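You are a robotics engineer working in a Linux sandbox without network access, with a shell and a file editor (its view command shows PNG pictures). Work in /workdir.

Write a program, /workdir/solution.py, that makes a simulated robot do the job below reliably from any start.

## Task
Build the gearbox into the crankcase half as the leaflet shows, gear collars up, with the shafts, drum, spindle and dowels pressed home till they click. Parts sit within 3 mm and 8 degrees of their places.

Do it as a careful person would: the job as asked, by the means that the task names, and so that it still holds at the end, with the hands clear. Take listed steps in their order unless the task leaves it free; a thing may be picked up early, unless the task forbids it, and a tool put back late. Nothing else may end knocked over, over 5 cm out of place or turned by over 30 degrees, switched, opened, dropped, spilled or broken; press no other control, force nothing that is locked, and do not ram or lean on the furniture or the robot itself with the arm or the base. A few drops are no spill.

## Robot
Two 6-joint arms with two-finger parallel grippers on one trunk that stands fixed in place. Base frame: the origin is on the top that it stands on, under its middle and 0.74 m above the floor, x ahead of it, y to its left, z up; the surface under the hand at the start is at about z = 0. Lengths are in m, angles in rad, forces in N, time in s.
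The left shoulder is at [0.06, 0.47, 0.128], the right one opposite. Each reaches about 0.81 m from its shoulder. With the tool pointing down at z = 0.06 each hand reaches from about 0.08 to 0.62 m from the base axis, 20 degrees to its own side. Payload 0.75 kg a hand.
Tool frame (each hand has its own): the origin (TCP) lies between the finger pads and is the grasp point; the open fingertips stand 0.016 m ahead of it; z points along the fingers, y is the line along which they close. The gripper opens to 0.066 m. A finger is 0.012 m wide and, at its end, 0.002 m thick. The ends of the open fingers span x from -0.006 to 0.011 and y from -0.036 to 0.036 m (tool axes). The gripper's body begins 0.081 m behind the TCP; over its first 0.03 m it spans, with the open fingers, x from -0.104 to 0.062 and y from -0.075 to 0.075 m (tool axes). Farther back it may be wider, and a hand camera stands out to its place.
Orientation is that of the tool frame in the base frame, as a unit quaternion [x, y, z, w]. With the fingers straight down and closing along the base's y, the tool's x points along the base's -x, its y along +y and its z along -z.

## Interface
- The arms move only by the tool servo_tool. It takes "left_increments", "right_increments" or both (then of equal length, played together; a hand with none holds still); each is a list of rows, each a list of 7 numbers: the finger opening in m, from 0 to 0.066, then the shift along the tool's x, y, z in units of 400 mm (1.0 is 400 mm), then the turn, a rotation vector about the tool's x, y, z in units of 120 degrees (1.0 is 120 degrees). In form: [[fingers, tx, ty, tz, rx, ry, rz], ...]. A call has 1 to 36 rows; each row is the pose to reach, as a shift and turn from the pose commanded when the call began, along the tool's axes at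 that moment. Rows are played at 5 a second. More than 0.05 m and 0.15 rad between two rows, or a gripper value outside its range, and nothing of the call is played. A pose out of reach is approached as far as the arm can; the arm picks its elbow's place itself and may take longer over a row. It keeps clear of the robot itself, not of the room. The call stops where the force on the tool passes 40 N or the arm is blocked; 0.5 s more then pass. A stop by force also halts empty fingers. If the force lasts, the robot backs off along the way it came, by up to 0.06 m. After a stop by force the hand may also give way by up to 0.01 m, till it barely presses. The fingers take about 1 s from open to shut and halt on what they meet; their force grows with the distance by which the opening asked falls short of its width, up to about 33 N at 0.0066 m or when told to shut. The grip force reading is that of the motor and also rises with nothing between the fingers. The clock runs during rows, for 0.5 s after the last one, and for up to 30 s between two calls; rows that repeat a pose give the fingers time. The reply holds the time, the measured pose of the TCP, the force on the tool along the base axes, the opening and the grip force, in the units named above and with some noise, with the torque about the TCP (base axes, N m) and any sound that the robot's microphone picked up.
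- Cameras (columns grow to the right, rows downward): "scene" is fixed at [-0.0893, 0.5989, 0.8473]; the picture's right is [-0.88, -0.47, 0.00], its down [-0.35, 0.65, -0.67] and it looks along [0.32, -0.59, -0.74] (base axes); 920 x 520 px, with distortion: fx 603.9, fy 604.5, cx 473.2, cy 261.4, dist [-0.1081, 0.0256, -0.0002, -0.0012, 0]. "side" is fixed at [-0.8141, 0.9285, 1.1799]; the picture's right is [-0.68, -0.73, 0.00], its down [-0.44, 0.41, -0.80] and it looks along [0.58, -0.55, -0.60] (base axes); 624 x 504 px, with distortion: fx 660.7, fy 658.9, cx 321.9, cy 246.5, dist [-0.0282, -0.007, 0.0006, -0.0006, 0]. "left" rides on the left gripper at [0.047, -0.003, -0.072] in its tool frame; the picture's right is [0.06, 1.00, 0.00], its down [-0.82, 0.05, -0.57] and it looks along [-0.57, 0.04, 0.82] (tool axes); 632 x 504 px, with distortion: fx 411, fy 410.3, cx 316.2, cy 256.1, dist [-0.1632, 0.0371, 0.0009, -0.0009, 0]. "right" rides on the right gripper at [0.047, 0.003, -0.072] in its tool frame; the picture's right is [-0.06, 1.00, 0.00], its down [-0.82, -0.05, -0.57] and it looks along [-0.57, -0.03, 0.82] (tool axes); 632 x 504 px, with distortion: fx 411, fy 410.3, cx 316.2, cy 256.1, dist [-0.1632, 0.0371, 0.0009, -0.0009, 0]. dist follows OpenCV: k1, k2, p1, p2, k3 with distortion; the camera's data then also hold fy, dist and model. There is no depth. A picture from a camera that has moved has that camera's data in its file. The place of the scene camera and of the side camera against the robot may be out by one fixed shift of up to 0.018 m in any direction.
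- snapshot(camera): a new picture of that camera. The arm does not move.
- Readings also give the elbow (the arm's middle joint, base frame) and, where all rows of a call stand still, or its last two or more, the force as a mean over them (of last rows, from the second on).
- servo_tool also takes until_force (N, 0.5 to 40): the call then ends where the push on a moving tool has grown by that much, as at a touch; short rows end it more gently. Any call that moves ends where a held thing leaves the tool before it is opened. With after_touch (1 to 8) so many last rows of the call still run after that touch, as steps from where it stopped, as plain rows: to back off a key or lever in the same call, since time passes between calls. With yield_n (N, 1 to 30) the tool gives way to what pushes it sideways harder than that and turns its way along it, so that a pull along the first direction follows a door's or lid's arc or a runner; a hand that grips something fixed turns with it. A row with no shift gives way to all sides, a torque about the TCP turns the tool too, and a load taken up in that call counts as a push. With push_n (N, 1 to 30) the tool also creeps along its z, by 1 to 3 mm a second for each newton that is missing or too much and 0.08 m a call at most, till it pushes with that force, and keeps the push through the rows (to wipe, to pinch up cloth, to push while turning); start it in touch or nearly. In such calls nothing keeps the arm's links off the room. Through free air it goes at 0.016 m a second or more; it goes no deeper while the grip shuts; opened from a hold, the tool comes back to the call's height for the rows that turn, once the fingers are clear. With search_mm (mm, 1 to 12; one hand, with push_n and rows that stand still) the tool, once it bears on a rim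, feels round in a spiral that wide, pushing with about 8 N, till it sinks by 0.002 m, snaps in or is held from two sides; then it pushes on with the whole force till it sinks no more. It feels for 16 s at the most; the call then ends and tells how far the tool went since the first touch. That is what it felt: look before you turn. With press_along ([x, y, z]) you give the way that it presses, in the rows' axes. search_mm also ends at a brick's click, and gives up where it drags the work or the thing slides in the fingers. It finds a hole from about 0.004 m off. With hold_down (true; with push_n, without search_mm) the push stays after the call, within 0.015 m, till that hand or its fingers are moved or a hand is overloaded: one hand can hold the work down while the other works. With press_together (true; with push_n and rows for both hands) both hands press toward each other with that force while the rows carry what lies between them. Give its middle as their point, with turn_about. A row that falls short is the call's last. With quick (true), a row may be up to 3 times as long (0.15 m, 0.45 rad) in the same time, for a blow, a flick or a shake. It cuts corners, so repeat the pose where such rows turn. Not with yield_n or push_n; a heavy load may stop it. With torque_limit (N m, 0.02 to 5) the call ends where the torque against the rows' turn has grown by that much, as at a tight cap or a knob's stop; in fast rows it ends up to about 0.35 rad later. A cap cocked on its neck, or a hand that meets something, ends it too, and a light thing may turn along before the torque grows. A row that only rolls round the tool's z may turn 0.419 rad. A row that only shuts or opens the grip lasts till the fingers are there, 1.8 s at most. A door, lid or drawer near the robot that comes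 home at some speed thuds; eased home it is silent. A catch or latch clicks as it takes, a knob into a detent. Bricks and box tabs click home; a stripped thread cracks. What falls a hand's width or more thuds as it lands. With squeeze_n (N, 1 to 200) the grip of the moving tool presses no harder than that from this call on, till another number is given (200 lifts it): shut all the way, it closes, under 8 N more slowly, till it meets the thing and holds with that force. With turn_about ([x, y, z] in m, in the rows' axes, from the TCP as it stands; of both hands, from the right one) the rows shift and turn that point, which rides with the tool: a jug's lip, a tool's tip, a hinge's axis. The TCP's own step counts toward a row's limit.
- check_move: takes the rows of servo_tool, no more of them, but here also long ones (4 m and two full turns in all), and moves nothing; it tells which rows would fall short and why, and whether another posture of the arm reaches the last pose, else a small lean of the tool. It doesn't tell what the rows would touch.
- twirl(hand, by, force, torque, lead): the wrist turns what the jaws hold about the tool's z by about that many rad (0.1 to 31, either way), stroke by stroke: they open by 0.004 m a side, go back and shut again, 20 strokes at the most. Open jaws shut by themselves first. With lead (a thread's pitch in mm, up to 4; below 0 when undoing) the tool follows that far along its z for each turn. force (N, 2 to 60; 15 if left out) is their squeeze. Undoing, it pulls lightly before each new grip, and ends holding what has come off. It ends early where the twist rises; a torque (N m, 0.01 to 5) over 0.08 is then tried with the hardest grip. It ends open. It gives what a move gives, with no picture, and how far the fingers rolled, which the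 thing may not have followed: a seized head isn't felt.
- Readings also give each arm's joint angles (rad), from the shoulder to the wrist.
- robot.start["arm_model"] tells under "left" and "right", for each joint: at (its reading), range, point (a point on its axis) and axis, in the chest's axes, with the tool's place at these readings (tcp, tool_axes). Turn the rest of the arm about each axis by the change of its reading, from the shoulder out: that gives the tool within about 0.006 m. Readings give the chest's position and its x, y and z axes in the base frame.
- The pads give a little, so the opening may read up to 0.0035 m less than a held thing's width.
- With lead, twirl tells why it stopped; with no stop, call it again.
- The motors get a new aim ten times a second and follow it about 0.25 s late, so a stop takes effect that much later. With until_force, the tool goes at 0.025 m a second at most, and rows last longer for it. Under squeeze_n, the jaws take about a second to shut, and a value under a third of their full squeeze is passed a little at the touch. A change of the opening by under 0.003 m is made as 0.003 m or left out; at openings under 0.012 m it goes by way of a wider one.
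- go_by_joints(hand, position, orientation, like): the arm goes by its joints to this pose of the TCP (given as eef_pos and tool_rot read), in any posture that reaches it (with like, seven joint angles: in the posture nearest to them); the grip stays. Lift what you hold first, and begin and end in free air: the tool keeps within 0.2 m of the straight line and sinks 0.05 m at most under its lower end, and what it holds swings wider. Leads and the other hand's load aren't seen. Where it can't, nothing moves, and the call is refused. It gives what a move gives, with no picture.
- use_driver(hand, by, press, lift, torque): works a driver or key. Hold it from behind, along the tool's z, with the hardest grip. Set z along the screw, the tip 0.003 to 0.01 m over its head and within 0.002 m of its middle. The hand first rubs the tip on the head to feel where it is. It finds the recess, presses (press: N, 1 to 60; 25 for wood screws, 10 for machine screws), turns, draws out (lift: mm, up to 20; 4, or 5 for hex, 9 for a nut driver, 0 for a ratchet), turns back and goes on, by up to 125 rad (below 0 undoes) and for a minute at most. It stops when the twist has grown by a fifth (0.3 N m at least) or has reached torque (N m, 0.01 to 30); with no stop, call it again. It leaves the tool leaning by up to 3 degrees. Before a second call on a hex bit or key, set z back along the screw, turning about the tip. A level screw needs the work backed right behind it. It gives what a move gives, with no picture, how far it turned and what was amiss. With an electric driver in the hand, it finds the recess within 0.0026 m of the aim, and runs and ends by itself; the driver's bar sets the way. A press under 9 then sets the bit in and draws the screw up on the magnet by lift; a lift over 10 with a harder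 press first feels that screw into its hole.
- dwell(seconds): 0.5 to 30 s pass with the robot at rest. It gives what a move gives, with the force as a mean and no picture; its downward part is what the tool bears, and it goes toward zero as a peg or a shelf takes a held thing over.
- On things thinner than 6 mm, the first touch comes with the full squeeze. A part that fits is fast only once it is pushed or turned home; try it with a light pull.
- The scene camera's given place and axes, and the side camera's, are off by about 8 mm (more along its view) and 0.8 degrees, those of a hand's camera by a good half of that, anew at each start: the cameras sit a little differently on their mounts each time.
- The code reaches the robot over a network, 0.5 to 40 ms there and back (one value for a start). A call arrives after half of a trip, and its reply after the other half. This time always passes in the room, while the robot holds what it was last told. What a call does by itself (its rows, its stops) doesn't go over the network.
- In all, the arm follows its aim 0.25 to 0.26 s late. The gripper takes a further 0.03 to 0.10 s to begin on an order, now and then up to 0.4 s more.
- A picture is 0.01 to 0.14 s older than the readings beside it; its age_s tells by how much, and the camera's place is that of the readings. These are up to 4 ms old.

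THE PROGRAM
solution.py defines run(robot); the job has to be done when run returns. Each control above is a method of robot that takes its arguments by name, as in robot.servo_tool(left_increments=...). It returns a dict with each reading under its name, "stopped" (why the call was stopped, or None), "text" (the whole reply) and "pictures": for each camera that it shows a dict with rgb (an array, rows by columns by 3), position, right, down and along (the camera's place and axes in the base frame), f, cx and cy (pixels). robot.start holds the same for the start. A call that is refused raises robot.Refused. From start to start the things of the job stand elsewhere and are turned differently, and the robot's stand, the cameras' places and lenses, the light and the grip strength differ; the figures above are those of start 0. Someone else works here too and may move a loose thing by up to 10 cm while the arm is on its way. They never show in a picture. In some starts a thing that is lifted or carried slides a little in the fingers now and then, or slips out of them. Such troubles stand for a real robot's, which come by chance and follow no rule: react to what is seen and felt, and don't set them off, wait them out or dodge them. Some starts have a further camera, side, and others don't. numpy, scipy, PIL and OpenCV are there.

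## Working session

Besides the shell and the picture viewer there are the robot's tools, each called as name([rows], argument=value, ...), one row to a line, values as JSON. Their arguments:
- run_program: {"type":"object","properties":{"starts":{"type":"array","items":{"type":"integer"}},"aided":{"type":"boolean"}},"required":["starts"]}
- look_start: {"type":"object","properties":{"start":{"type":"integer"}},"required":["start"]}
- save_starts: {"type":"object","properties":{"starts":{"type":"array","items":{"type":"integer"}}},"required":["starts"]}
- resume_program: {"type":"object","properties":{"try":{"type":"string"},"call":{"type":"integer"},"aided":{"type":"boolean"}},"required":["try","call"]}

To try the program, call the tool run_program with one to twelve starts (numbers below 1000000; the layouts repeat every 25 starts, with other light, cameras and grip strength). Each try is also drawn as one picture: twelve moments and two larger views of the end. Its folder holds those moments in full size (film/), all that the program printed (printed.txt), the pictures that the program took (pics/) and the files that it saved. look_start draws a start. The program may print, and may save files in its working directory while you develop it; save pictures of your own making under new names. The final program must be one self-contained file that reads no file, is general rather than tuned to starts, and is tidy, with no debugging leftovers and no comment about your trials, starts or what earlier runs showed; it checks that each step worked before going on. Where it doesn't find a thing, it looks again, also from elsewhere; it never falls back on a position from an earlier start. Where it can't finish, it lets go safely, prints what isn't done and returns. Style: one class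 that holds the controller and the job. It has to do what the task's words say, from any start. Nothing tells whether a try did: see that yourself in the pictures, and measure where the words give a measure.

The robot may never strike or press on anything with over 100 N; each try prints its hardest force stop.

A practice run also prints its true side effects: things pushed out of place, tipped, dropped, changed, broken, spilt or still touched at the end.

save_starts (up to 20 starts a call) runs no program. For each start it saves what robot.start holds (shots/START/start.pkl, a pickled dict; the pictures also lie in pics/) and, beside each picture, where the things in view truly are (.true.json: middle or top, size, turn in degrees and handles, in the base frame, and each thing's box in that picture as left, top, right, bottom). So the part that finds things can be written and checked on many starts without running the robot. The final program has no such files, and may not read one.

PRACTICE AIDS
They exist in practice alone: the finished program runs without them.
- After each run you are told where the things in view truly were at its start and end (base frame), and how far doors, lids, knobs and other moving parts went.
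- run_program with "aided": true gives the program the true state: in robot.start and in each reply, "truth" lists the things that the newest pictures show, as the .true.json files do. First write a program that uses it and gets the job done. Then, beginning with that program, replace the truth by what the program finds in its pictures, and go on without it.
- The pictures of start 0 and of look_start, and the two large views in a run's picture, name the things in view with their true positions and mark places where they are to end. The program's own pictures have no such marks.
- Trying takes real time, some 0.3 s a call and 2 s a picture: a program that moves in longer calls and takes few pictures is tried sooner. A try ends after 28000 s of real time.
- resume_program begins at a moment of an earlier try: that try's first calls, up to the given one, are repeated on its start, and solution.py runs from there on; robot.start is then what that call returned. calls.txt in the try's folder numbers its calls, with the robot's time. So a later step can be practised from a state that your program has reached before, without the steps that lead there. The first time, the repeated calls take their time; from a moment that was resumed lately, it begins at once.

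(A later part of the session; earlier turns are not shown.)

```bash
cd /workdir && sed -n 420,860p gearbox.py
```

```text
    pixels = project(view, carry(pose, points))
    along = unit(project(view, carry(pose, points + 0.1 * tangents)) - pixels)
    edge_field(view)
    shown = (pixels > 4).all(1) & (pixels < np.array(view.rgb.shape[1::-1]) - 5).all(1)
    shown[shown] = ~view.hidden[tuple(pixels[shown].round().astype(int).T[::-1])]
    return points[shown], np.c_[along[:, 1], -along[:, 0]][shown]


def edge_match(view, pixels, normals):
    """How well the picture has an edge with these normals at these pixels, from -1 to 1, and its strength."""
    field = sample(edge_field(view), pixels)
    strength = (field * (normals[..., 0] - 1j * normals[..., 1]) ** 2).real
    return strength / (abs(field) + 0.025 ** 2), np.sqrt(np.maximum(strength, 0))


def fit_part(views, shape, pose, freedom):
    """Fits a part's edges to pictures, from a pose that may be off by a few of `freedom`'s twists.

    The twists are in the part's frame. Gives the pose and the share of its edges that were found.
    """
    spacing = max(0.7, min(np.linalg.norm(view.camera[:3, 3] - pose[:3, 3]) for view in views) / 130)

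    def linearised(weights):
        moved = pose @ motion(weights @ freedom)
        for view in views:
            points, normals = visible_edges(view, shape, moved, spacing)
            pixels = project(view, carry(moved, points))
            slopes = np.stack([project(view, carry(pose @ motion(weights @ freedom + 0.05 * twist), points)) - pixels
                               for twist in freedom], -1) / 0.05
            yield view, pixels, normals, slopes

    def refine(weights, reaches):
        for reach in reaches:
            rows, misses, trust = [], [], []
            for view, pixels, normals, slopes in linearised(weights):
                steps = np.arange(-reach - 0.5, reach + 0.6, 0.5)
                match, strength = edge_match(view, pixels[:, None] + steps[:, None] * normals[:, None], normals[:, None])
                middle = strength[:, 1:-1]
                peaks = (middle >= strength[:, :-2]) & (middle > strength[:, 2:]) & (match[:, 1:-1] > 0.3)
                merit = peaks * np.sqrt(middle) * match[:, 1:-1] / (1 + (steps[1:-1] / reach) ** 2)
                best, each = merit.argmax(1) + 1, np.arange(len(pixels))
                before, peak, after = (strength[each, best + k] for k in (-1, 0, 1))
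                misses.append(steps[best] + 0.25 * (before - after) / np.minimum(before - 2 * peak + after, -1e-9))
                trust.append(np.where(merit.max(1) > 0, match[each, best], 0))
                rows.append(np.einsum("nak,na->nk", slopes, normals))
            rows, misses, trust = map(np.concatenate, (rows, misses, trust))
            misses, step = np.where(trust > 0, misses, 0), np.zeros(len(freedom))
            for _ in range(4):
                weight = 0.3 * trust / (1 + ((misses - rows @ step) / (0.4 + reach / 5)) ** 2)
                step = np.linalg.solve(rows.T * weight @ rows + np.eye(len(freedom)), rows.T * weight @ misses - weights)
            weights = weights + step
        found = (trust * np.exp(-(misses - rows @ step) ** 2 / 2)).sum() / max(len(trust), 40)
        return found - 0.002 * weights @ weights, weights, found

    trials = np.random.default_rng(0).normal(size=(2500, len(freedom)))
    scores = -0.004 * (trials ** 2).sum(1)
    for view, pixels, normals, slopes in linearised(np.zeros(len(freedom))):
        some = slice(None, None, len(pixels) // 120 + 1)
        field = edge_field(view) / (abs(edge_field(view)) + 0.025 ** 2)
        field = cv2.GaussianBlur(field.real, (0, 0), 1.5) + 1j * cv2.GaussianBlur(field.imag, (0, 0), 1.5)
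        spots = (pixels[some] + np.einsum("nak,tk->tna", slopes[some], trials)).round().astype(int)
        values = field[spots[..., 1].clip(0, field.shape[0] - 1), spots[..., 0].clip(0, field.shape[1] - 1)]
        scores += (values @ (normals[some, 0] - 1j * normals[some, 1]) ** 2).real / max(values.shape[1], 30) / len(views)
    starts = [np.zeros(len(freedom)), *trials[np.argsort(-scores)[:3]]]
    _, weights, _ = max((refine(start, (4, 3, 2)) for start in starts), key=lambda result: result[0])
    _, weights, found = refine(weights, (2, 2))
    return pose @ motion(weights @ freedom), found


def freedoms(pose, frame, shifts, turns):
    """Twists of a part at `pose`, along and about the axes of another frame, of the sizes given."""
    local = inverse(pose) @ frame
    axes, origin = local[:3, :3].T, local[:3, 3]
    twists = [np.r_[axis * size, 0, 0, 0] for axis, size in zip(axes, shifts)]
    twists += [np.r_[np.cross(origin, axis), axis] * size * DEG for axis, size in zip(axes, turns)]
    return np.array([twist for twist in twists if twist.any()])


# ---------------------------------------------------------------- finding things

CELL = 2.0
GRID = np.stack(np.meshgrid(np.arange(-80, 820, CELL), np.arange(-620, 620, CELL), [0.0], indexing="ij"), -1)[:, :, 0]
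WORK_AREA = (abs(GRID[..., 0] - 370) < 370) & (abs(GRID[..., 1]) < 540)
SURVEY = ((520, 0), (330, 160), (130, 110), (150, 320), (350, 350), (480, 190), (600, 340),
          (130, -90), (320, -190), (160, -290), (350, -390), (480, -210), (600, -350))


def tints(view):
    """The colour of each pixel, judged against the grey of the fingers."""
    if not hasattr(view, "tints"):
        edge_field(view)
        blue, red = (view.channels[name] - np.median(view.channels[name][view.hidden]) for name in ("blue", "red"))
        glare = view.channels["light"] > np.log(222)
        bench = ((blue > 0.16) & ~view.hidden & ~glare).astype(np.float32)
        level = (cv2.blur(blue * bench, (121, 121)) + 0.02 * 0.28) / (cv2.blur(bench, (121, 121)) + 0.02)
        view.tints = np.select([view.hidden, glare, blue > level - 0.13, red > 0.66, blue > -0.3, red > -0.34 * blue],
                               [UNSEEN, STEEL, BENCH, RED, STEEL, BROWN], YELLOW).astype(np.uint8)
    return view.tints


def tints_at(view, points):
    pixels = project(view, points).astype(np.float32)
    return cv2.remap(tints(view), pixels[..., 0], pixels[..., 1], cv2.INTER_NEAREST)


def chart(views, heights):
    """For each cell of the grid at these heights, the share of each colour in what the views show of it."""
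    points, votes = GRID + Z * np.asarray(heights)[..., None], np.zeros((6, *GRID.shape[:2]), np.float32)
    for view in views:
        lines = view.camera[:3, 3] - points
        steepness = lines[..., 2] / np.linalg.norm(lines, axis=-1)
        votes += (tints_at(view, points) == np.arange(6)[:, None, None]) * (steepness > 0.45) * steepness ** 4
    return votes / np.maximum(votes[BENCH:].sum(0), 1e-9)


def patches(mask, width):
    """The cells of each connected patch that is at least so wide, as points."""
    size = int(width / CELL)
    kernel = cv2.getStructuringElement(cv2.MORPH_ELLIPSE, (size, size))
    count, labels = cv2.connectedComponents(cv2.morphologyEx(mask.astype(np.uint8), cv2.MORPH_OPEN, kernel))
    return [GRID[labels == label] for label in range(1, count)]


def widened(mask, margin):
    size = 2 * int(margin / CELL) + 1
    return cv2.dilate(np.uint8(mask), cv2.getStructuringElement(cv2.MORPH_ELLIPSE, (size, size))) > 0


def cells_near(point, radius):
    return np.hypot(GRID[..., 0] - point[0], GRID[..., 1] - point[1]) < radius


def footprint(things):
    """The cells that these things cover low down."""
    mask = np.zeros(GRID.shape[:2], np.uint8)
    for thing in things:
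        for solid in thing.solids:
            rim = outline(solid, 8)[0]
            points = carry(thing.pose, np.r_[rim + Z * solid[6], rim + Z * min(solid[7], solid[6] + 110)])
            cv2.fillConvexPoly(mask, cv2.convexHull(((points - GRID[0, 0])[:, 1::-1] / CELL).round().astype(np.int32)), 1)
    return mask > 0


def bounding_box(points):
    """The middle of the smallest rectangle round the points, the angle of its long side, and its sides."""
    centre, sides, angle = cv2.minAreaRect(points[:, :2].astype(np.float32))
    return np.r_[centre, 0], (angle + 90 * (sides[0] < sides[1])) * DEG, max(sides) + CELL, min(sides) + CELL


def best_views(views, centre, radius, count=2):
    """The views that show a place most fully, most closely and against the barest ground."""
    around = (np.asarray(centre) + outline(disc(radius, 0, 0), radius / 6)[0])[None]

    def merit(view):
        colours, line = tints_at(view, around), view.camera[:3, 3] - centre
        clear = np.mean((colours == BENCH) | (colours == RED))
        return np.mean(colours != UNSEEN) ** 5 * (0.2 + clear) * line[2] ** 3 / (line @ line) ** 2

    ranked = sorted(((merit(view), index) for index, view in enumerate(views)), reverse=True)[:count]
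    return [views[index] for value, index in ranked if value >= 0.5 * ranked[0][0]]


def match_silhouette(view, shape, pose, reach):
    """Slides a part over the bench to where its silhouette fits a picture best; gives the fit, to 1, and the pose."""
    scale = view.focal[0] / np.linalg.norm(view.camera[:3, 3] - pose[:3, 3])
    band, reach = int(3 * scale) + 1, int(reach * scale) + 1
    hulls = [project(view, carry(pose, points)) for points in shape.corners]
    corner = np.floor(np.concatenate(hulls).min(0)).astype(int) - band
    size = np.minimum(np.ceil(np.concatenate(hulls).max(0)).astype(int) + band - corner, 700)
    inside = np.zeros(size[::-1], np.uint8)
    for hull in hulls:
        cv2.fillConvexPoly(inside, cv2.convexHull((hull - corner).round().astype(np.int32)), 1)
    kernel = cv2.getStructuringElement(cv2.MORPH_ELLIPSE, (2 * band + 1, 2 * band + 1))
    core, outside = cv2.erode(inside, kernel), cv2.dilate(inside, kernel) - inside
    lining = inside - core + 0.25 * core
    colours = cv2.warpAffine(tints(view), np.c_[np.eye(2), reach - corner], tuple(size + 2 * reach), flags=cv2.INTER_NEAREST)
    own = cv2.morphologyEx(np.uint8(colours == shape.colour), cv2.MORPH_CLOSE, kernel) > 0
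    bare = ((colours == BENCH) | (colours == RED)) & ~own
    scores = (cv2.matchTemplate((own + 0.4 * (colours > RED) * ~own).astype(np.float32), np.float32(lining / lining.sum()), cv2.TM_CCORR)
              + cv2.matchTemplate((bare + 0.5 * ~bare * ~own).astype(np.float32), np.float32(outside / outside.sum()), cv2.TM_CCORR) - 1)
    _, score, _, spot = cv2.minMaxLoc(scores)
    centre = carry(pose, shape.middle)
    moved = onto_level(view, project(view, centre) + spot - reach, centre[2])[0]
    return score, shift(*(moved - centre)) @ pose


def teeth_fit(views, shape, pose):
    """How toothed a gear's face looks at this model's radius, against the radius where it looks most so."""
    radii, angles, ripple = np.arange(10, 33, 0.25), np.linspace(0, 2 * np.pi, 360), 0
    points = carry(pose, radii[:, None, None] * np.c_[np.cos(angles), np.sin(angles), 0 * angles] + Z * 10)
    for view in views:
        light = sample(view.channels["light"], project(view, points))
        ripple = ripple + np.median(abs(light[:, 3:] - light[:, :-3]), axis=1)
    ripple = np.convolve(ripple, np.ones(9), "same")
    return np.interp(shape.radius + 0.2, radii, ripple) / ripple.max()


def end_for_end(shape, pose):
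    return pose @ shift(z=shape.height) @ turn(X * np.pi)


def drum_by_grooves(views, pose):
    """The drum's pose, turned end for end if its grooves say so: the foot's half has two wide plain bands."""
    heights, evidence = np.arange(15, 65.1, 0.5), 0.0
    plain = 1.0 * ((heights < 19.5) | (abs(heights - 35.5) < 3))
    for view in views:
        eye = carry(inverse(pose), view.camera[:3, 3])
        angles = np.arctan2(eye[1], eye[0]) + np.linspace(-0.9, 0.9, 25)
        points = 15 * np.c_[np.cos(angles), np.sin(angles), 0 * angles][:, None] + heights[:, None] * Z
        evidence += sample(view.channels["light"], project(view, carry(pose, points))).mean(0) @ (plain - plain[::-1])
    return pose if evidence > 0 else end_for_end(MODELS["shift drum"], pose)


def levelled(shape, pose):
    """A part set flat on the bench with its middle over the origin, turned as little as may be from its pose."""
    axis, upright = pose[:3, 2], abs(pose[2, 2]) > 0.7
    normal = np.cross(axis, Z * np.sign(axis[2]) if upright else unit(axis * [1, 1, 0]))
    rest = turn(unit(normal) * np.arcsin(np.linalg.norm(normal))) @ shift(*-pose[:3, 3]) @ pose
    centre = carry(rest, shape.middle)
    return shift(-centre[0], -centre[1], -carry(rest, np.concatenate(shape.corners))[:, 2].min()) @ rest


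def resting_poses(shape):
    """The ways in which a part can lie on the bench with its middle over the origin."""
    spins = [turn(Z * angle) for angle in np.arange(0, 180 if shape.kind in ("dowel", "drum") else 360, 15) * DEG]
    if shape.kind in ("gear", "washer", "fork"):
        return [spin @ shift(-shape.middle[0]) for spin in spins[:None if shape.kind == "fork" else 1]]
    side = shift(z=shape.radius or 2.5) @ turn(Y * 90 * DEG) @ turn(Z * 90 * DEG) @ shift(z=-shape.height / 2)
    return [spin @ side for spin in spins]


# ---------------------------------------------------------------- the case

CASE_CIRCLES = (
    (0, 0, 40, 12.85, "red", -1), (0, 0, 40, 9.2, "red", 1), (0, -40, 40, 12.85, "red", -1), (0, -40, 40, 9.2, "red", 1),
    (6, 72, 38.3, 21.4, "red", -1), (6, 72, 38.3, 15.5, "red", 1), (0, 0, 40, 19.2, "light", -1),
    (0, -40, 40, 19.2, "light", -1), (6, 72, 38.3, 33.3, "light", -1), (-23.7, -77.9, 40, 12.1, "light", -1),
    (63, -20, 40, 12.1, "light", -1), (-50, 72, 55, 9.8, "light", -1), (52, -94, 55, 9.8, "light", -1))
CASE_RINGS = [*(ring for x, y, z, radius, _, _ in CASE_CIRCLES for ring in rings((radius, z), centre=(x, y))),
              *(ring for place in (MAIN, COUNTER, SPINDLE, DRUM) for ring in rings((6.2, 39.8), centre=place)),
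              *(ring for place in DOWELS for ring in rings((4.8, 54.6), centre=place)), *rings((5, 106.4), centre=RAIL)]
PLATE = np.array([[-80.0, -135.0], [110.0, -135.0], [110.0, 130.0], [-80.0, 130.0]])
PLATE_TOP = 8.0


def case_edges(eye):
    """Edge samples of the case for an eye in its frame: points, outward normals, channels, signs."""
    angles = np.linspace(0, 2 * np.pi, 48, endpoint=False)
    spokes = np.c_[np.cos(angles), np.sin(angles), 0 * angles]
    groups = [(np.array([x, y, z]) + radius * spokes, spokes, channel, sign)
              for x, y, z, radius, channel, sign in CASE_CIRCLES]
    for start, end in zip(PLATE, np.roll(PLATE, -1, 0)):
        outward = unit(np.array([end[1] - start[1], start[0] - end[0], 0]))
        height = 0.0 if (eye[:2] - start) @ outward[:2] > 0 else PLATE_TOP
        groups.append((np.linspace([*start, height], [*end, height], 32)[1:-1], np.tile(outward, (30, 1)), "red", -1))
    return (np.concatenate([group[0] for group in groups]), np.concatenate([group[1] for group in groups]),
            np.concatenate([[group[2]] * len(group[0]) for group in groups]),
            np.concatenate([[group[3]] * len(group[0]) for group in groups]))


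def find_seals(view):
    """A rough pose of the case from the red seals of its two small bearings, or None."""
    contours, nesting = cv2.findContours((view.channels["red"] > 0.45).astype(np.uint8),
                                         cv2.RETR_CCOMP, cv2.CHAIN_APPROX_NONE)
    seals = []
    for hole, links in zip(contours, nesting[0] if contours else ()):
        if links[3] < 0 or len(hole) < 24 or not 0.25 < cv2.contourArea(hole) / cv2.contourArea(contours[links[3]]) < 0.75:
            continue
        rim = onto_level(view, contours[links[3]][:, 0], 40)[:, :2]
        centre = np.linalg.lstsq(np.c_[2 * rim, np.ones(len(rim))], (rim ** 2).sum(1), rcond=None)[0][:2]
        radii = np.linalg.norm(rim - centre, axis=1)
        if 9 < radii.mean() < 17 and radii.std() < 0.1 * radii.mean() and centre[0] < 520:
            seals.append(centre)
    if len(seals) != 2:
        return None
    counter, main = sorted(seals, key=lambda centre: centre[1])
    step = main - counter
    if not 30 < np.linalg.norm(step) < 50:
        return None
    eye = view.camera[:3, 3]
    origin = eye + (np.r_[main, 40] - eye) * 40 / np.linalg.norm(step)
    return shift(*origin) @ turn(Z * np.arctan2(-step[0], step[1])) @ shift(z=-40)


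def fit_case(view, pose):
    """Fits the case's edges from a rough pose; gives the pose and its covariance, or None."""
    for reach, count in ((4, 192), (8, 288), (8, None), (6, None), (4, None), (3, None), (2, None), (2, None)):
        points, normals, channels, signs = (item[:count] for item in case_edges(carry(inverse(pose), view.camera[:3, 3])))
        pixels = project(view, carry(pose, points))
        along = unit(project(view, carry(pose, points + 0.1 * np.cross(Z, normals))) - pixels)
        across = np.c_[along[:, 1], -along[:, 0]]
        across *= np.sign(((project(view, carry(pose, points + 0.1 * normals)) - pixels) * across).sum(1))[:, None]
        steps = np.arange(-reach - 1, reach + 1.1, 0.5)
        lines = pixels[:, None] + steps[:, None] * across[:, None]
        profile = np.where((channels == "red")[:, None], sample(view.channels["red"], lines) / 2,
                           sample(view.channels["light"], lines))
        slope = (profile[:, 2:] - profile[:, :-2]) * signs[:, None]
        best = np.clip(slope.argmax(1), 1, slope.shape[1] - 2)
        before, peak, after = (slope[np.arange(len(best)), best + k] for k in (-1, 0, 1))
        offset = steps[1:-1][best] + 0.25 * (before - after) / np.minimum(before - 2 * peak + after, -1e-9)
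        good = ((peak > 0.04) & (peak >= before) & (peak >= after) & (pixels > 3).all(1)
                & (pixels < np.array(view.rgb.shape[1::-1]) - 4).all(1))
        found = (pixels + offset[:, None] * across)[good]

        def misfit(twist):
            moved = project(view, carry(pose @ motion(twist * [1, 1, 1, .01, .01, .01]), points[good]))
            return np.r_[((moved - found) * across[good]).sum(1), 0.05 * twist]

        fit = least_squares(misfit, np.zeros(6), loss="cauchy", f_scale=max(0.3, reach / 6), max_nfev=12)
        pose = pose @ motion(fit.x * [1, 1, 1, .01, .01, .01])
    close = abs(fit.fun) < 0.5
    if close.sum() < 300 or np.median(abs(fit.fun)) > 0.42:
        return None
    jacobian = fit.jac[close] / [1, 1, 1, .01, .01, .01]
    return pose, np.linalg.inv(jacobian.T @ jacobian)


def likeliest_offset(misses, sight):
    """Where an opening most likely lies from its estimate, after touches that missed it.

    The estimate is least sure along the camera's line of sight.
    """
    steps = np.arange(-4, 4.1, 0.25)
    offsets = np.stack(np.meshgrid(steps, steps, [0.0], indexing="ij"), -1)[:, :, 0]
    spread = 0.7 ** 2 * np.eye(2) + 1.2 ** 2 * np.outer(sight[:2], sight[:2])
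    belief = (1 + (offsets[..., :2] @ np.linalg.inv(spread) * offsets[..., :2]).sum(-1) / 5) ** -3.5
    for miss in misses:
        belief *= 1 - 0.8 * np.exp(-((offsets - miss)[..., :2] ** 2).sum(-1) / (2 * 0.65 ** 2))
    belief = cv2.GaussianBlur(belief, (0, 0), 2)
    return offsets[np.unravel_index(belief.argmax(), belief.shape)]


class GearboxBuilder:
    """The controller of both arms, and the job."""

    def __init__(self, robot):
        self.robot = robot
        self.reading = dict(robot.start)
        self.offsets = {hand: np.zeros(6) for hand in SIDE}
        self.mount = {hand: CAMERA_MOUNT[hand].copy() for hand in SIDE}
        self.seatings = {hand: [] for hand in SIDE}
        self.lead = {hand: np.zeros(6) for hand in SIDE}
        self.opening = {hand: min(66.0, self.width(hand)) for hand in SIDE}
        self.case = None
        self.sightings = []
        self.fixtures = [Record(pose=np.eye(4), solids=ROBOT)]
        self.parts = [Record(name=stage.name, model=MODELS[stage.name], solids=MODELS[stage.name].solids,
                             pose=None, find=None, built=False, ends_known=False) for stage in STAGES]
        self.racks, self.finds, self.held = {}, [], None
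        self.filled = self.unchecked = np.zeros(GRID.shape[:2], bool)
        self.clutter, self.last_seen = [], np.array([300.0, 0.0, 0.0])

    # ------------------------------------------------------------ readings

    def width(self, hand):
        return 1000 * self.reading[hand + "_width"]

    def joints(self, hand):
        """The motors' angles, sharpened by the finer reading of the tool's position."""
        joints = np.delete(np.array(self.reading[hand + "_joint angles"], float), 2)
        tool, points, axes = arm_chain(hand, joints)
        jacobian = np.cross(axes, tool[:3, 3] - points).T
        miss = 1000 * np.array(self.reading[hand + "_eef_pos"]) - tool[:3, 3]
        return joints + jacobian.T @ np.linalg.solve(jacobian @ jacobian.T + 1e3 * np.eye(3), miss)

    def true_tool(self, hand, joints, offsets=None):
        offsets = self.offsets[hand] if offsets is None else offsets
        return arm_chain(hand, joints + offsets)[0]

    def tool(self, hand):
        return self.true_tool(hand, self.joints(hand))

    def joints_for(self, hand, pose):
        return arm_joints(hand, pose) - self.offsets[hand]

    def look(self, hand):
        """A picture from a hand's camera. Its given place tells the joints' angles, once its given mount is known."""
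        picture, given = self.robot.snapshot(camera=hand)["pictures"][hand], np.eye(4)
        u, _, vt = np.linalg.svd(np.c_[picture["right"], picture["down"], picture["along"]])
        given[:3, :3], given[:3, 3] = u @ vt, 1000 * np.asarray(picture["position"])
        self.seatings[hand].append(twist_of(inverse(arm_chain(hand, self.joints(hand))[0] @ CAMERA_MOUNT[hand]) @ given))
        joints = arm_joints(hand, given @ inverse(CAMERA_MOUNT[hand] @ motion(np.median(self.seatings[hand], axis=0))))
        tool = self.true_tool(hand, joints)
        return Record(hand=hand, joints=joints, tool=tool, camera=tool @ self.mount[hand], rgb=picture["rgb"],
                      width=self.width(hand), channels=colour_channels(picture["rgb"]),
                      focal=np.array([picture["f"], picture["fy"]]), distortion=np.asarray(picture["dist"], float),
                      centre=np.array([picture["cx"], picture["cy"]]) - 0.5)

    # ------------------------------------------------------------ moving

    def command(self, hand):
        """The joint angles that the motors aim at."""
        joints = self.joints(hand)
        return joints - sag_and_play(hand, joints)[0] + self.lead[hand]

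    def send(self, hand, poses, way, hold=1, touching=False):
        """Sends poses for the motors to aim at; `way` is the direction in which each joint is to end its move."""
        start, aims = self.joints(hand), [arm_chain(hand, self.command(hand))[0]]
        for pose in poses:
            step = twist_of(inverse(aims[-1]) @ pose)
            count = int(max(np.linalg.norm(step[:3]) / 46, np.linalg.norm(step[3:]) / 0.14)) + 1
            aims += [aims[-1] @ motion(share * step) for share in np.arange(1, count + 1) / count]
        for first in range(0, len(aims) - 1, 33):
            twists = [twist_of(inverse(aims[first]) @ aim) for aim in aims[first + 1:first + 34]]
            rows = [[self.opening[hand] / 1000, *(twist[:3] / 400).tolist(), *(twist[3:] / (120 * DEG)).tolist()] for twist in twists]
            self.reading = self.robot.servo_tool(**{hand + "_increments": rows + rows[-1:] * hold})
            if self.reading["stopped"]:
                break
        end = self.joints(hand)
        sag, play = sag_and_play(hand, end)
        lead = (arm_joints(hand, aims[-1]) - end + sag + np.pi) % (2 * np.pi) - np.pi
        if self.reading["stopped"]:
            lead = np.zeros(6)
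        elif not touching:
            lead = np.where((abs(end - start) > 2e-3) & (way != 0), way * play, np.clip(lead, -play, play))
        self.lead[hand] = lead
        if self.held and self.width(self.held.hand) < max(self.held.width - 5.5, 1.5):
            raise InterruptedError(f"the {self.held.name} has slipped")
        return self.reading["stopped"]

    def play(self, hand, path, push=0.0, **options):
        """Sends a joint path, leading each joint by its sag, its friction and the push asked for."""
        last, way, poses = self.joints(hand), np.zeros(6), []
        for joints in path:
            moving = abs(joints - last) > 5e-4
            way, last = np.where(moving, np.sign(joints - last), way), np.where(moving, joints, last)
            sag, play = sag_and_play(hand, joints)
            poses.append(arm_chain(hand, joints - sag + way * play + push)[0])
        return self.send(hand, poses, way, **options)

    def slide(self, hand, point, places, speed=2.5, **options):
        """Brings a point of the tool through places nearby by shifts alone, which the arm follows best."""
        joints, lead, way, poses = self.joints(hand), self.lead[hand], np.zeros(6), []
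        aim, corners = arm_chain(hand, self.command(hand))[0], np.vstack([carry(self.tool(hand), point), places])
        for target in np.concatenate([np.linspace(start, end, min(int(np.linalg.norm(end - start) / speed) + 2, 30))[1:]
                                      for start, end in zip(corners, corners[1:])]):
            sag, play = sag_and_play(hand, joints)
            for _ in range(25):
                lead = (arm_joints(hand, aim) + sag - joints + np.pi) % (2 * np.pi) - np.pi
                step = lead - np.clip(lead, -play, play)
                miss = target - carry(self.true_tool(hand, joints + step), point)
```

```bash
cd /workdir && sed -n 860,1260p gearbox.py
```

```text
                miss = target - carry(self.true_tool(hand, joints + step), point)
                if np.linalg.norm(miss) < 0.1:
                    break
                aim = shift(*0.8 * miss) @ aim
            joints, way = joints + step, np.sign(step)
            poses.append(aim)
        return self.send(hand, poses, way, **options)

    def lean_on(self, hand, point, force):
        """Presses straight down with a point of the tool, from where it stands; gives the place that it gets to."""
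        joints = self.joints(hand)
        tool, points, axes = arm_chain(hand, joints + self.offsets[hand])
        strain = np.cross(axes, carry(tool, point) - points) @ -Z * force / 1000 / JOINT_STIFFNESS
        sag, play = sag_and_play(hand, joints)
        rest = joints - sag + play * (JOINT_PLAY_BY_LOAD > 0) * (force > 0)
        self.send(hand, [arm_chain(hand, rest + share * strain)[0] for share in (0.5, 0.8, 1)], np.zeros(6),
                  hold=4 * (force > 0), touching=True)
        return carry(self.tool(hand), point)

    def lower(self, hand, point, bottom, force):
        """Lowers a point of the tool toward a height, leaning on it where it is held up; gives the height reached."""
        height = carry(self.tool(hand), point)[2]
        while height > bottom + 1:
            before, step = height, min(height - bottom, 8)
            self.glide(hand, shift(z=-step) @ self.tool(hand), 3, touching=True)
            height = carry(self.tool(hand), point)[2]
            if height > max(before - step / 2, bottom + 1):
                height = self.lean_on(hand, point, force)[2]
            if height > before - 1:
                break
        return height

    def follow(self, hand, corners, speed=30.0, **options):
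        """Moves through the joint angles given, easing in and out; gives the reason for a stop."""
        corners = np.array([self.joints(hand), *corners])
        dense = np.concatenate([np.linspace(a, b, 6, endpoint=False) for a, b in zip(corners, corners[1:])] + [corners[-1:]])
        poses = [arm_chain(hand, joints)[0] for joints in dense]
        twists = np.array([twist_of(inverse(a) @ b) for a, b in zip(poses, poses[1:])])
        cost = np.maximum(np.linalg.norm(twists[:, :3], axis=1) / speed, np.linalg.norm(twists[:, 3:], axis=1) / 0.11)
        progress = np.r_[0, np.cumsum(cost + 1e-9)]
        count = int(np.ceil(progress[-1] + 2 * min(progress[-1], 1.0)))
        pace = np.minimum(np.minimum(np.arange(1, count + 1), np.arange(count, 0, -1)), 3)
        marks = np.cumsum(pace) / pace.sum() * progress[-1]
        path = np.array([np.interp(marks, progress, angles) for angles in dense.T]).T
        for piece in np.array_split(path, -(-count // 31)):
            stopped = self.play(hand, piece, **options)
            if stopped:
                return stopped
        return None

    def straight(self, hand, pose, start=None):
        """Joint angles along the straight line to a pose."""
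        start = self.tool(hand) if start is None else start
        twist = twist_of(inverse(start) @ pose)
        count = int(max(np.linalg.norm(twist[:3]) / 20, np.linalg.norm(twist[3:]) / 0.15)) + 1
        return [self.joints_for(hand, start @ motion(twist * (k + 1) / count)) for k in range(count)]

    def close_in(self, hand, point, place, tolerance=0.55, leeway=2.5):
        """Comes down on a place in ever shorter steps, until the point of the tool stands over it."""
        for _ in range(8):
            miss = carry(self.tool(hand), point) - place
            if np.hypot(miss[0], miss[1]) < tolerance and abs(miss[2]) < leeway:
                break
            stopped = self.slide(hand, point, place + Z * max(0.0, 0.5 * miss[2] - 0.5), 5)
            if stopped:
                return stopped
        return None

    def touch_down(self, hand, point, place):
        """Sets a point of the tool down on a place; gives where it stood just before it touched."""
        self.close_in(hand, point, place + Z * 3.5, 0.7, 2.0)
        above = carry(self.tool(hand), point)
        self.slide(hand, point, place - Z, 1.2, touching=True)
        return above

    def set_fingers(self, hand, opening):
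        rows = 2 + int(abs(opening - self.width(hand)) / 13)
        self.opening[hand] = opening
        self.reading = self.robot.servo_tool(**{hand + "_increments": [[opening / 1000, 0, 0, 0, 0, 0, 0]] * rows})

    # ------------------------------------------------------------ calibration

    def viewpoint(self, hand, target, distance, attitude, above=0.25):
        """The tool pose from which the target shows `above` the picture's middle, clear of the fingers."""
        camera = attitude @ self.mount[hand]
        line = unit(camera[:3, 2] - above * camera[:3, 1])
        return shift(*(np.asarray(target) - distance * line - camera[:3, 3])) @ attitude

    def sight_case(self, view):
        rough = find_seals(view)
        fitted = None if rough is None else fit_case(view, rough)
        if fitted is not None:
            covariance = fitted[1] + np.diag([0.1, 0.1, 0.1, 4e-4, 4e-4, 4e-4]) ** 2
            self.sightings.append(Record(hand=view.hand, joints=view.joints, seen=inverse(view.camera) @ fitted[0],
                                         weight=np.linalg.cholesky(np.linalg.inv(covariance)).T))
        return fitted is not None

    def calibrate(self):
        """Looks at the case from several sides with each hand, then solves for the arms' errors."""
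        target, views = np.array([350.0, -55.0, 40.0]), []
        for hand in ("right", "left"):
            self.park(OTHER[hand])
            for roll, lean, distance in ((0, 15, 270), (-50, 15, 230), (-100, 25, 220), (0, 35, 250),
                                         (50, 15, 230), (100, 25, 220), (170, 25, 230), (0, 5, 200)):
                bearing = np.arctan2(*(target - SHOULDER[hand])[1::-1])
                attitude = turn(Z * bearing) @ turn(-Y * lean * DEG) @ pointing_down(roll * DEG)
                pose = within_reach(hand, self.viewpoint(hand, target, distance, attitude))
                self.follow(hand, [self.joints_for(hand, pose)])
                views.append(self.look(hand))
                if self.sight_case(views[-1]) and len(self.sightings) == 1:
                    target = carry(views[-1].camera @ self.sightings[0].seen, [10, -10, 40])
        self.solve_calibration()
        for view in views:
            view.tool = self.true_tool(view.hand, view.joints)
            view.camera = view.tool @ self.mount[view.hand]
        return views

    def solve_calibration(self):
        """Finds the joint offsets, the camera mounts and the case's pose that explain all sightings."""
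        spread = np.r_[np.full(6, 0.03), np.full(3, 4.0), np.full(3, 0.005)]
        spread = np.r_[spread, spread, 100.0, 100.0, 0.3, 0.3]

        def unpack(values):
            values = values * spread
            arms = {hand: (values[k:k + 6], CAMERA_MOUNT[hand] @ motion(values[k + 6:k + 12]))
                    for hand, k in zip(SIDE, (0, 12))}
            return arms, shift(350 + values[24], values[25], values[26]) @ turn(Z * values[27])

        def misfit(values):
            arms, case = unpack(values)
            errors = [s.weight @ twist_of(inverse(self.true_tool(s.hand, s.joints, arms[s.hand][0])
                                                  @ arms[s.hand][1] @ s.seen) @ case) for s in self.sightings]
            return np.concatenate([*errors, values])

        fit = least_squares(misfit, least_squares(misfit, np.zeros(28), max_nfev=6).x, loss="soft_l1", f_scale=2, max_nfev=15)
        arms, self.case = unpack(fit.x)
        for hand, (offsets, mount) in arms.items():
            self.offsets[hand], self.mount[hand] = offsets, mount
        return fit

    # ------------------------------------------------------------ planning

    def gaps(self, points, leave_out=None):
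        """The distance from the points to the table and to each thing near them."""
        gaps = [points[:, 2].min()]
        low, high = points.min(0), points.max(0)
        for thing in (*self.fixtures, *self.racks.values(), *self.clutter, *self.parts):
            if thing is leave_out or thing is self.held or thing.pose is None:
                continue
            solids = np.asarray(thing.solids)
            centres = carry(thing.pose, np.c_[solids[:, :2], solids[:, 6:].mean(1)])
            extents = np.linalg.norm(np.c_[solids[:, 3:5] + solids[:, 5:6], (solids[:, 7] - solids[:, 6]) / 2], axis=1)
            near = np.linalg.norm(np.clip(centres, low, high) - centres, axis=1) < extents + 20
            if near.any():
                close = (abs(points - centres[near].mean(0)) < np.ptp(centres[near], axis=0) + extents[near].max() + 20).all(1)
                if close.any():
                    gaps.append(distances(solids[near], carry(inverse(thing.pose), points[close])).min())
        return np.array(gaps)

    def stance_cost(self, hand, pose, opening, rise, part=None):
        """How awkward it is to bring the hand straight down to a pose from `rise` above; inf if it can't."""
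        joints, raised = self.joints_for(hand, pose), self.joints_for(hand, shift(z=rise) @ pose)
        margin = min(joint_margin(joints), joint_margin(raised))
        if margin < 0.04 or abs(joints - raised).max() > 1.0:
            return np.inf
        points = carry(pose, hand_skin(opening))
        floor = points[-len(HAND_BODY):, 2].min()
        if floor < 2 or points[:, 2].min() < 0.5:
            return np.inf
        gaps = np.r_[floor, self.gaps(points, part)[1:]]
        if gaps.min() < 0.4:
            return np.inf
        stretch, lean = 0.9 / (joints[2] - 0.2), np.arccos(min(1.0, -pose[2, 2]))
        return ((4 / gaps) ** 1.5).sum() + 0.15 / margin + stretch ** 3 + 1.5 * lean ** 2 + 0.1 * joints[3] ** 2

    def picks(self, part, pose):
        """The holds on a part at a pose that the arms can reach."""
        shape, origin, axis, rolls = part.model, pose[:3, 3], pose[:3, 2], (0,)
        headings, leans = np.arange(0, 360, 10) * DEG, np.arange(-50, 51, 10) * DEG
        if abs(axis[2]) < 0.7:
            lengthwise, leans = np.arctan2(axis[1], axis[0]) + np.array([0, np.pi]), np.arange(-70, 71, 5) * DEG
            spans = {"drum": [(52, -5, 9, 30, lengthwise), (40, -4, 9, 30, lengthwise), (40, 7.5, 15, 56, lengthwise + np.pi / 2)],
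                     "dowel": [(21, -3.7, 3.7, 10, lengthwise), (12, -3.7, 3.7, 24, lengthwise + np.pi / 2)],
                     "strainer": [(27, -1.5, 2.5, 36, lengthwise)], "shaft": [(shape.height - 22, -5, 5, 15, lengthwise)]}
            rolls = (0, -12, 12, -24, 24) if shape.kind == "drum" else rolls
        else:
            square = np.arctan2(pose[1, 0], pose[0, 0]) + np.array([0, np.pi])
            leans = leans[leans > 15 * DEG] if shape.kind == "shaft" else leans
            spans = {"gear": [(5, -3.5, 5, 2 * shape.radius, headings)], "fork": [(11, -5.5, 5, 16, headings)],
                     "washer": [(1, -3.5 if origin[2] > 12 else -0.4, 3.5, 26, headings)], "shaft": [(shape.height - 44, -9, 9, 15, headings)],
                     "drum": [(58, -8, 8, 30, headings)], "dowel": [(20, -5, 4, 10, headings)],
                     "strainer": [(29, -5, 5, 5, square), (29, -5, 5, 36, square + np.pi / 2)]}
        picks = []
        for along, low, high, width, headings in spans[shape.kind]:
            x, y, z = origin + along * axis
            for heading, lean in product(headings, leans):
                grip = inverse(pose) @ pinch_pose(x, y, max(z + low, 0.6), z + high, pointing_down(heading, lean))
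                picks += [Record(hand=hand, pose=rolled, grip=grip, width=width, opening=min(66, width + 12))
                          for rolled in (pose @ turn(Z * roll * DEG) for roll in rolls) for hand in SIDE
                          if joint_margin(self.joints_for(hand, rolled @ grip)) > 0.04]
        return picks

    def pick_cost(self, part, pick):
        tool = pick.pose @ pick.grip
        return self.stance_cost(pick.hand, tool, pick.opening, 40, part) + 20 * tool[2, 1] ** 2

    def release_cost(self, part, pick, goal, pose):
        """How awkward it is to bring a part that is held like this to a pose, and how poorly the camera sees it there."""
        tool = pose @ pick.grip
        key = pick.hand, *np.round(tool[:3].ravel() * np.tile([20, 20, 20, 0.5], 3)).astype(int)
        if key not in goal.known:
            goal.known[key] = self.stance_cost(pick.hand, tool, min(66, pick.width + 7), goal.above - pose[2, 3], part)
        steepness = unit((pick.grip @ self.mount[pick.hand])[:3, 3])[2]
        return goal.known[key] + (0.0 if goal.entry is None else 25 * max(0.0, 0.6 - steepness))

    def best_release(self, part, pick, goal):
        """The cheapest pose in which to let go of a part that is held like this, after its cost."""
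        best = np.inf, None
        for drop in goal.drops:
            penalty = 0.5 * (drop - goal.drops[0])
            for spin in np.arange(goal.spins * (best[0] > penalty + 2)) * 2 * np.pi / goal.spins:
                pose = shift(z=drop) @ goal.pose @ turn(Z * spin)
                best = min(best, (self.release_cost(part, pick, goal, pose) + penalty, pose), key=lambda option: option[0])
        return best

    def plan(self, part, poses, goal):
        """The cheapest way to take a part at one of these poses and bring it straight down to its goal."""
        best = Record(cost=np.inf)
        for pick in (pick for pose in poses for pick in self.picks(part, pose)):
            key = pick.hand, *np.round(pick.grip[:3].ravel(), 2)
            if key not in goal.known:
                goal.known[key] = self.best_release(part, pick, goal)[0]
            pick.cost, pick.goal = goal.known[key], goal
            if pick.cost < best.cost:
                pick.cost += self.pick_cost(part, pick)
                best = min(best, pick, key=lambda option: option.cost)
        return best

    def free_places(self, near):
        """Places on the bench with room round them that both hands reach, the nearest first."""
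        things = [*self.fixtures, *self.racks.values(), *(part for part in self.parts if part.pose is not None and part.pose is not near)]
        room = cv2.distanceTransform(np.uint8(WORK_AREA & ~footprint(things + self.clutter)), cv2.DIST_L2, 3)[::20, ::20] * CELL
        places = GRID[::20, ::20]
        cost = np.linalg.norm(places - near[:3, 3], axis=-1) / 4 + np.linalg.norm(places - [220, 0, 0], axis=-1) / 2 - 2 * np.minimum(room, 90)
        return places[room > 45][np.argsort(cost[room > 45])]

    def plan_relay(self, part, goal):
        """The cheapest way to lay a part down elsewhere so that it can be taken to its goal from there."""
        picks = sorted(((self.pick_cost(part, pick), pick) for pick in self.picks(part, part.pose)), key=lambda option: option[0])
        best, rest = Record(cost=np.inf), levelled(part.model, part.pose)
        for place in self.free_places(part.pose)[:30:2]:
            for angle in np.arange(0, 360, 20) * DEG:
                stop = Record(pose=shift(*place) @ turn(Z * angle) @ rest, drops=(0.5,), spins=1, entry=None, above=50, known={})
                cost, pick = min(((cost + self.best_release(part, pick, stop)[0], pick) for cost, pick in picks[:10]),
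                                 key=lambda option: option[0], default=(np.inf, None))
                if cost < best.cost - 3:
                    cost += self.plan(part, self.either_end(part, stop.pose), goal).cost
                if cost < best.cost - 3:
                    best = Record(**vars(pick), cost=cost, goal=stop)
            if best.cost < 14:
                break
        return best

    def plan_turn_over(self, part, goal):
        """The cheapest way to draw a dowel that is in head first, and lay it so that it can go in the other way round."""
        shape, best = part.model, Record(cost=np.inf)
        hole, swap = Record(**{**vars(goal), "drops": (1,), "known": {}}), end_for_end(shape, np.eye(4))
        for place in self.free_places(part.pose)[:30:2]:
            for angle in np.arange(0, 360, 30) * DEG:
                rest = shift(*place) @ turn(Z * angle) @ resting_poses(shape)[0]
                out = self.plan(part, [rest @ swap], hole)
                cost = out.cost + (self.plan(part, [rest], goal).cost if out.cost < best.cost else 0)
                if cost < best.cost:
                    pose = shift(z=-1) @ self.best_release(part, out, hole)[1] @ swap
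                    best = Record(**{**vars(out), "cost": cost, "pose": pose, "grip": swap @ shift(z=1) @ out.grip,
                                     "goal": Record(pose=rest, entry=None)})
            if best.cost < 22:
                break
        return best

    def either_end(self, part, pose):
        """The poses that a part may have, given that a dowel's two ends look alike."""
        if part.model.kind == "dowel" and not part.ends_known:
            return [pose, end_for_end(part.model, pose)]
        return [pose]

    def plan_stage(self, part, stage):
        goal = Record(pose=self.case @ shift(*stage.place, stage.seat) @ turn(Z * stage.yaw), drops=stage.drops,
                      spins={"fork": 1, "strainer": 2}.get(part.model.kind, 36), entry=stage.entry,
                      above=max(stage.entry + 8, 112), known={})
        if part.pose[2, 2] < -0.7:
            return self.plan_turn_over(part, goal)
        direct = self.plan(part, self.either_end(part, part.pose), goal)
        if direct.cost > 15 and part.pose[2, 3] < 30 and (part.pose[2, 2] < 0.7 or part.model.kind in ("gear", "fork")):
            relay = self.plan_relay(part, goal)
            if relay.cost + 8 < direct.cost:
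                return relay
        return direct

    def route(self, hand, goal):
        """Joint angles up from where the hand is, across at the lowest safe height, and down to the goal."""
        start, points = self.tool(hand), hand_skin(self.width(hand))[::2]
        if self.held is not None and self.held.hand == hand:
            points = np.r_[points, carry(inverse(self.held.grip), self.held.model.skin)]

        def level(pose, height):
            return within_reach(hand, shift(z=height - pose[2, 3]) @ pose)

        routes = []
        for height in np.arange(max(start[2, 3], goal[2, 3]), 345, 20):
            first, last = self.joints_for(hand, level(start, height)), self.joints_for(hand, level(goal, height))
            count = int(abs((last - first) * [40, 25, 20, 8, 12, 8]).max()) + 2
            across = [level(self.true_tool(hand, joints), height) for joints in np.linspace(first, last, count)]
            path = [self.joints_for(hand, pose) for pose in
                    [level(start, z) for z in np.arange(start[2, 3], height, 20)[1:]] + across
                    + [level(goal, z) for z in np.arange(goal[2, 3], height, 20)[::-1]]]
            if min(map(joint_margin, path)) < 0 or abs(np.diff(path, axis=0)).max() > 1.0:
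                continue
            room = min(self.gaps(carry(pose, points)).min() for pose in across)
            routes.append((min(room, 14), -height, path))
            if room >= 14:
                break
        if not routes:
            return [self.joints_for(hand, goal)]
        return max(routes, key=lambda route: route[:2])[2]

    def travel(self, hand, goal):
        return self.follow(hand, self.route(hand, goal))

    def park(self, hand):
        self.travel(hand, shift(280, -400 * SIDE[hand], 250) @ pointing_down(15 * DEG * SIDE[hand]))

    def glide(self, hand, pose, speed=8.0, **options):
        return self.follow(hand, self.straight(hand, pose), speed, **options)

    def make_way(self, hand):
        """Parks the other hand, unless it is parked."""
        if np.linalg.norm(self.tool(OTHER[hand])[:3, 3] - [280, 400 * SIDE[hand], 250]) > 25:
            self.park(OTHER[hand])

    # ------------------------------------------------------------ searching

    def look_down(self, x, y, distance=310):
        """A picture of a place on the table, from as nearly overhead as a hand gets with ease."""
        options = []
        for hand in SIDE:
            now = self.joints(hand)
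            for heading in np.arange(0, 360, 30) * DEG:
                for lean in np.array([-45, -32, -20, -8, 5, 18]) * DEG:
                    pose = self.viewpoint(hand, (x, y, 0), distance, pointing_down(heading, lean))
                    cost = ((lean + 20 * DEG) / 0.2) ** 2 + 0.4 * abs(self.joints_for(hand, pose) - now).sum()
                    options.append((cost + 0.01 * y * SIDE[hand], hand, pose))
        best = np.inf, None, None
        for cost, hand, pose in sorted(options, key=lambda option: option[0]):
            if cost < best[0]:
                best = min(best, (cost + self.stance_cost(hand, pose, 66, 0), hand, pose), key=lambda option: option[0])
        if best[1] is None:
            return None
        _, hand, pose = best
        self.make_way(hand)
        self.opening[hand] = 66
        self.travel(hand, pose)
        return self.look(hand)

    def on_plate(self, points, margin=0.0):
        local = carry(inverse(self.case), points)[..., :2]
        return ((local > PLATE[0] - margin) & (local < PLATE[2] + margin)).all(-1)

    def in_case(self, shape, pose):
        return distances(CASE[1:], carry(inverse(self.case) @ pose, shape.middle) * [1, 1, 0] + Z * 10) < 2

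    def find_surroundings(self, shares):
        """Adds the case, the leaflet behind it and the walls at the bench's end to the fixtures."""
        bench = carry(inverse(self.case), GRID[shares[BENCH] > 0.6])
        back, right = np.percentile(bench[:, 0], 99.9), np.percentile(bench[:, 1], 0.1)
        self.fixtures += [Record(pose=self.case, solids=CASE),
                          Record(pose=self.case, solids=[block((back + 50, -900), (back + 50, 900), 100, 0, 900),
                                                         block((-900, right - 50), (900, right - 50), 100, 0, 900)])]
        ahead = carry(inverse(self.case), GRID)[..., 0] > PLATE[2, 0]
        sheet = carry(inverse(self.case), max(patches(ahead & (shares[BENCH] < 0.2) & shares[BENCH:].any(0), 60), key=len))
        front = sheet[:, 0].min()
        sides = np.sort(sheet[sheet[:, 0] < front + 40, 1])[[0, -1]]
        self.fixtures.append(Record(pose=self.case @ shift(front - 3, sides.mean()) @ turn(Y * 25 * DEG),
                                    solids=[block((0, 0), (250, 0), np.ptp(sides) + 8, 0, 320)]))

    def find_racks(self, views):
        """Finds the wooden racks that these views show whole, and the parts that stand in them."""
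        shares = chart(views, RACK_TOP - 1)
        wood = cv2.morphologyEx(np.uint8((shares[BROWN] > 0.3) & (shares[BENCH] < 0.35)), cv2.MORPH_CLOSE, np.ones((7, 7)))
        for patch in patches(wood, 22):
            centre, angle, length, width = bounding_box(patch)
            for index, rack in enumerate(RACKS):
                if abs(length - rack.length) > 14 or abs(width - rack.width) > 12:
                    continue
                board = [block((-rack.length / 2, 0), (rack.length / 2, 0), rack.width, 0, RACK_TOP)]
                shape = model("rack", BROWN, board, [rectangle(rack.length, rack.width, 0, RACK_TOP)])
                pose, ways = shift(*centre) @ turn(Z * angle), []
                pose, _ = fit_part(best_views(views, centre, length / 2, 3), shape, pose,
                                   freedoms(pose, pose, (2, 2, 0), (0, 0, 1.5)))
                for way in (pose, pose @ turn(Z * np.pi)):
                    fits = [(name, *fit_part(best_views(views, carry(way @ slot, MODELS[name].middle), 35), MODELS[name], way @ slot,
```

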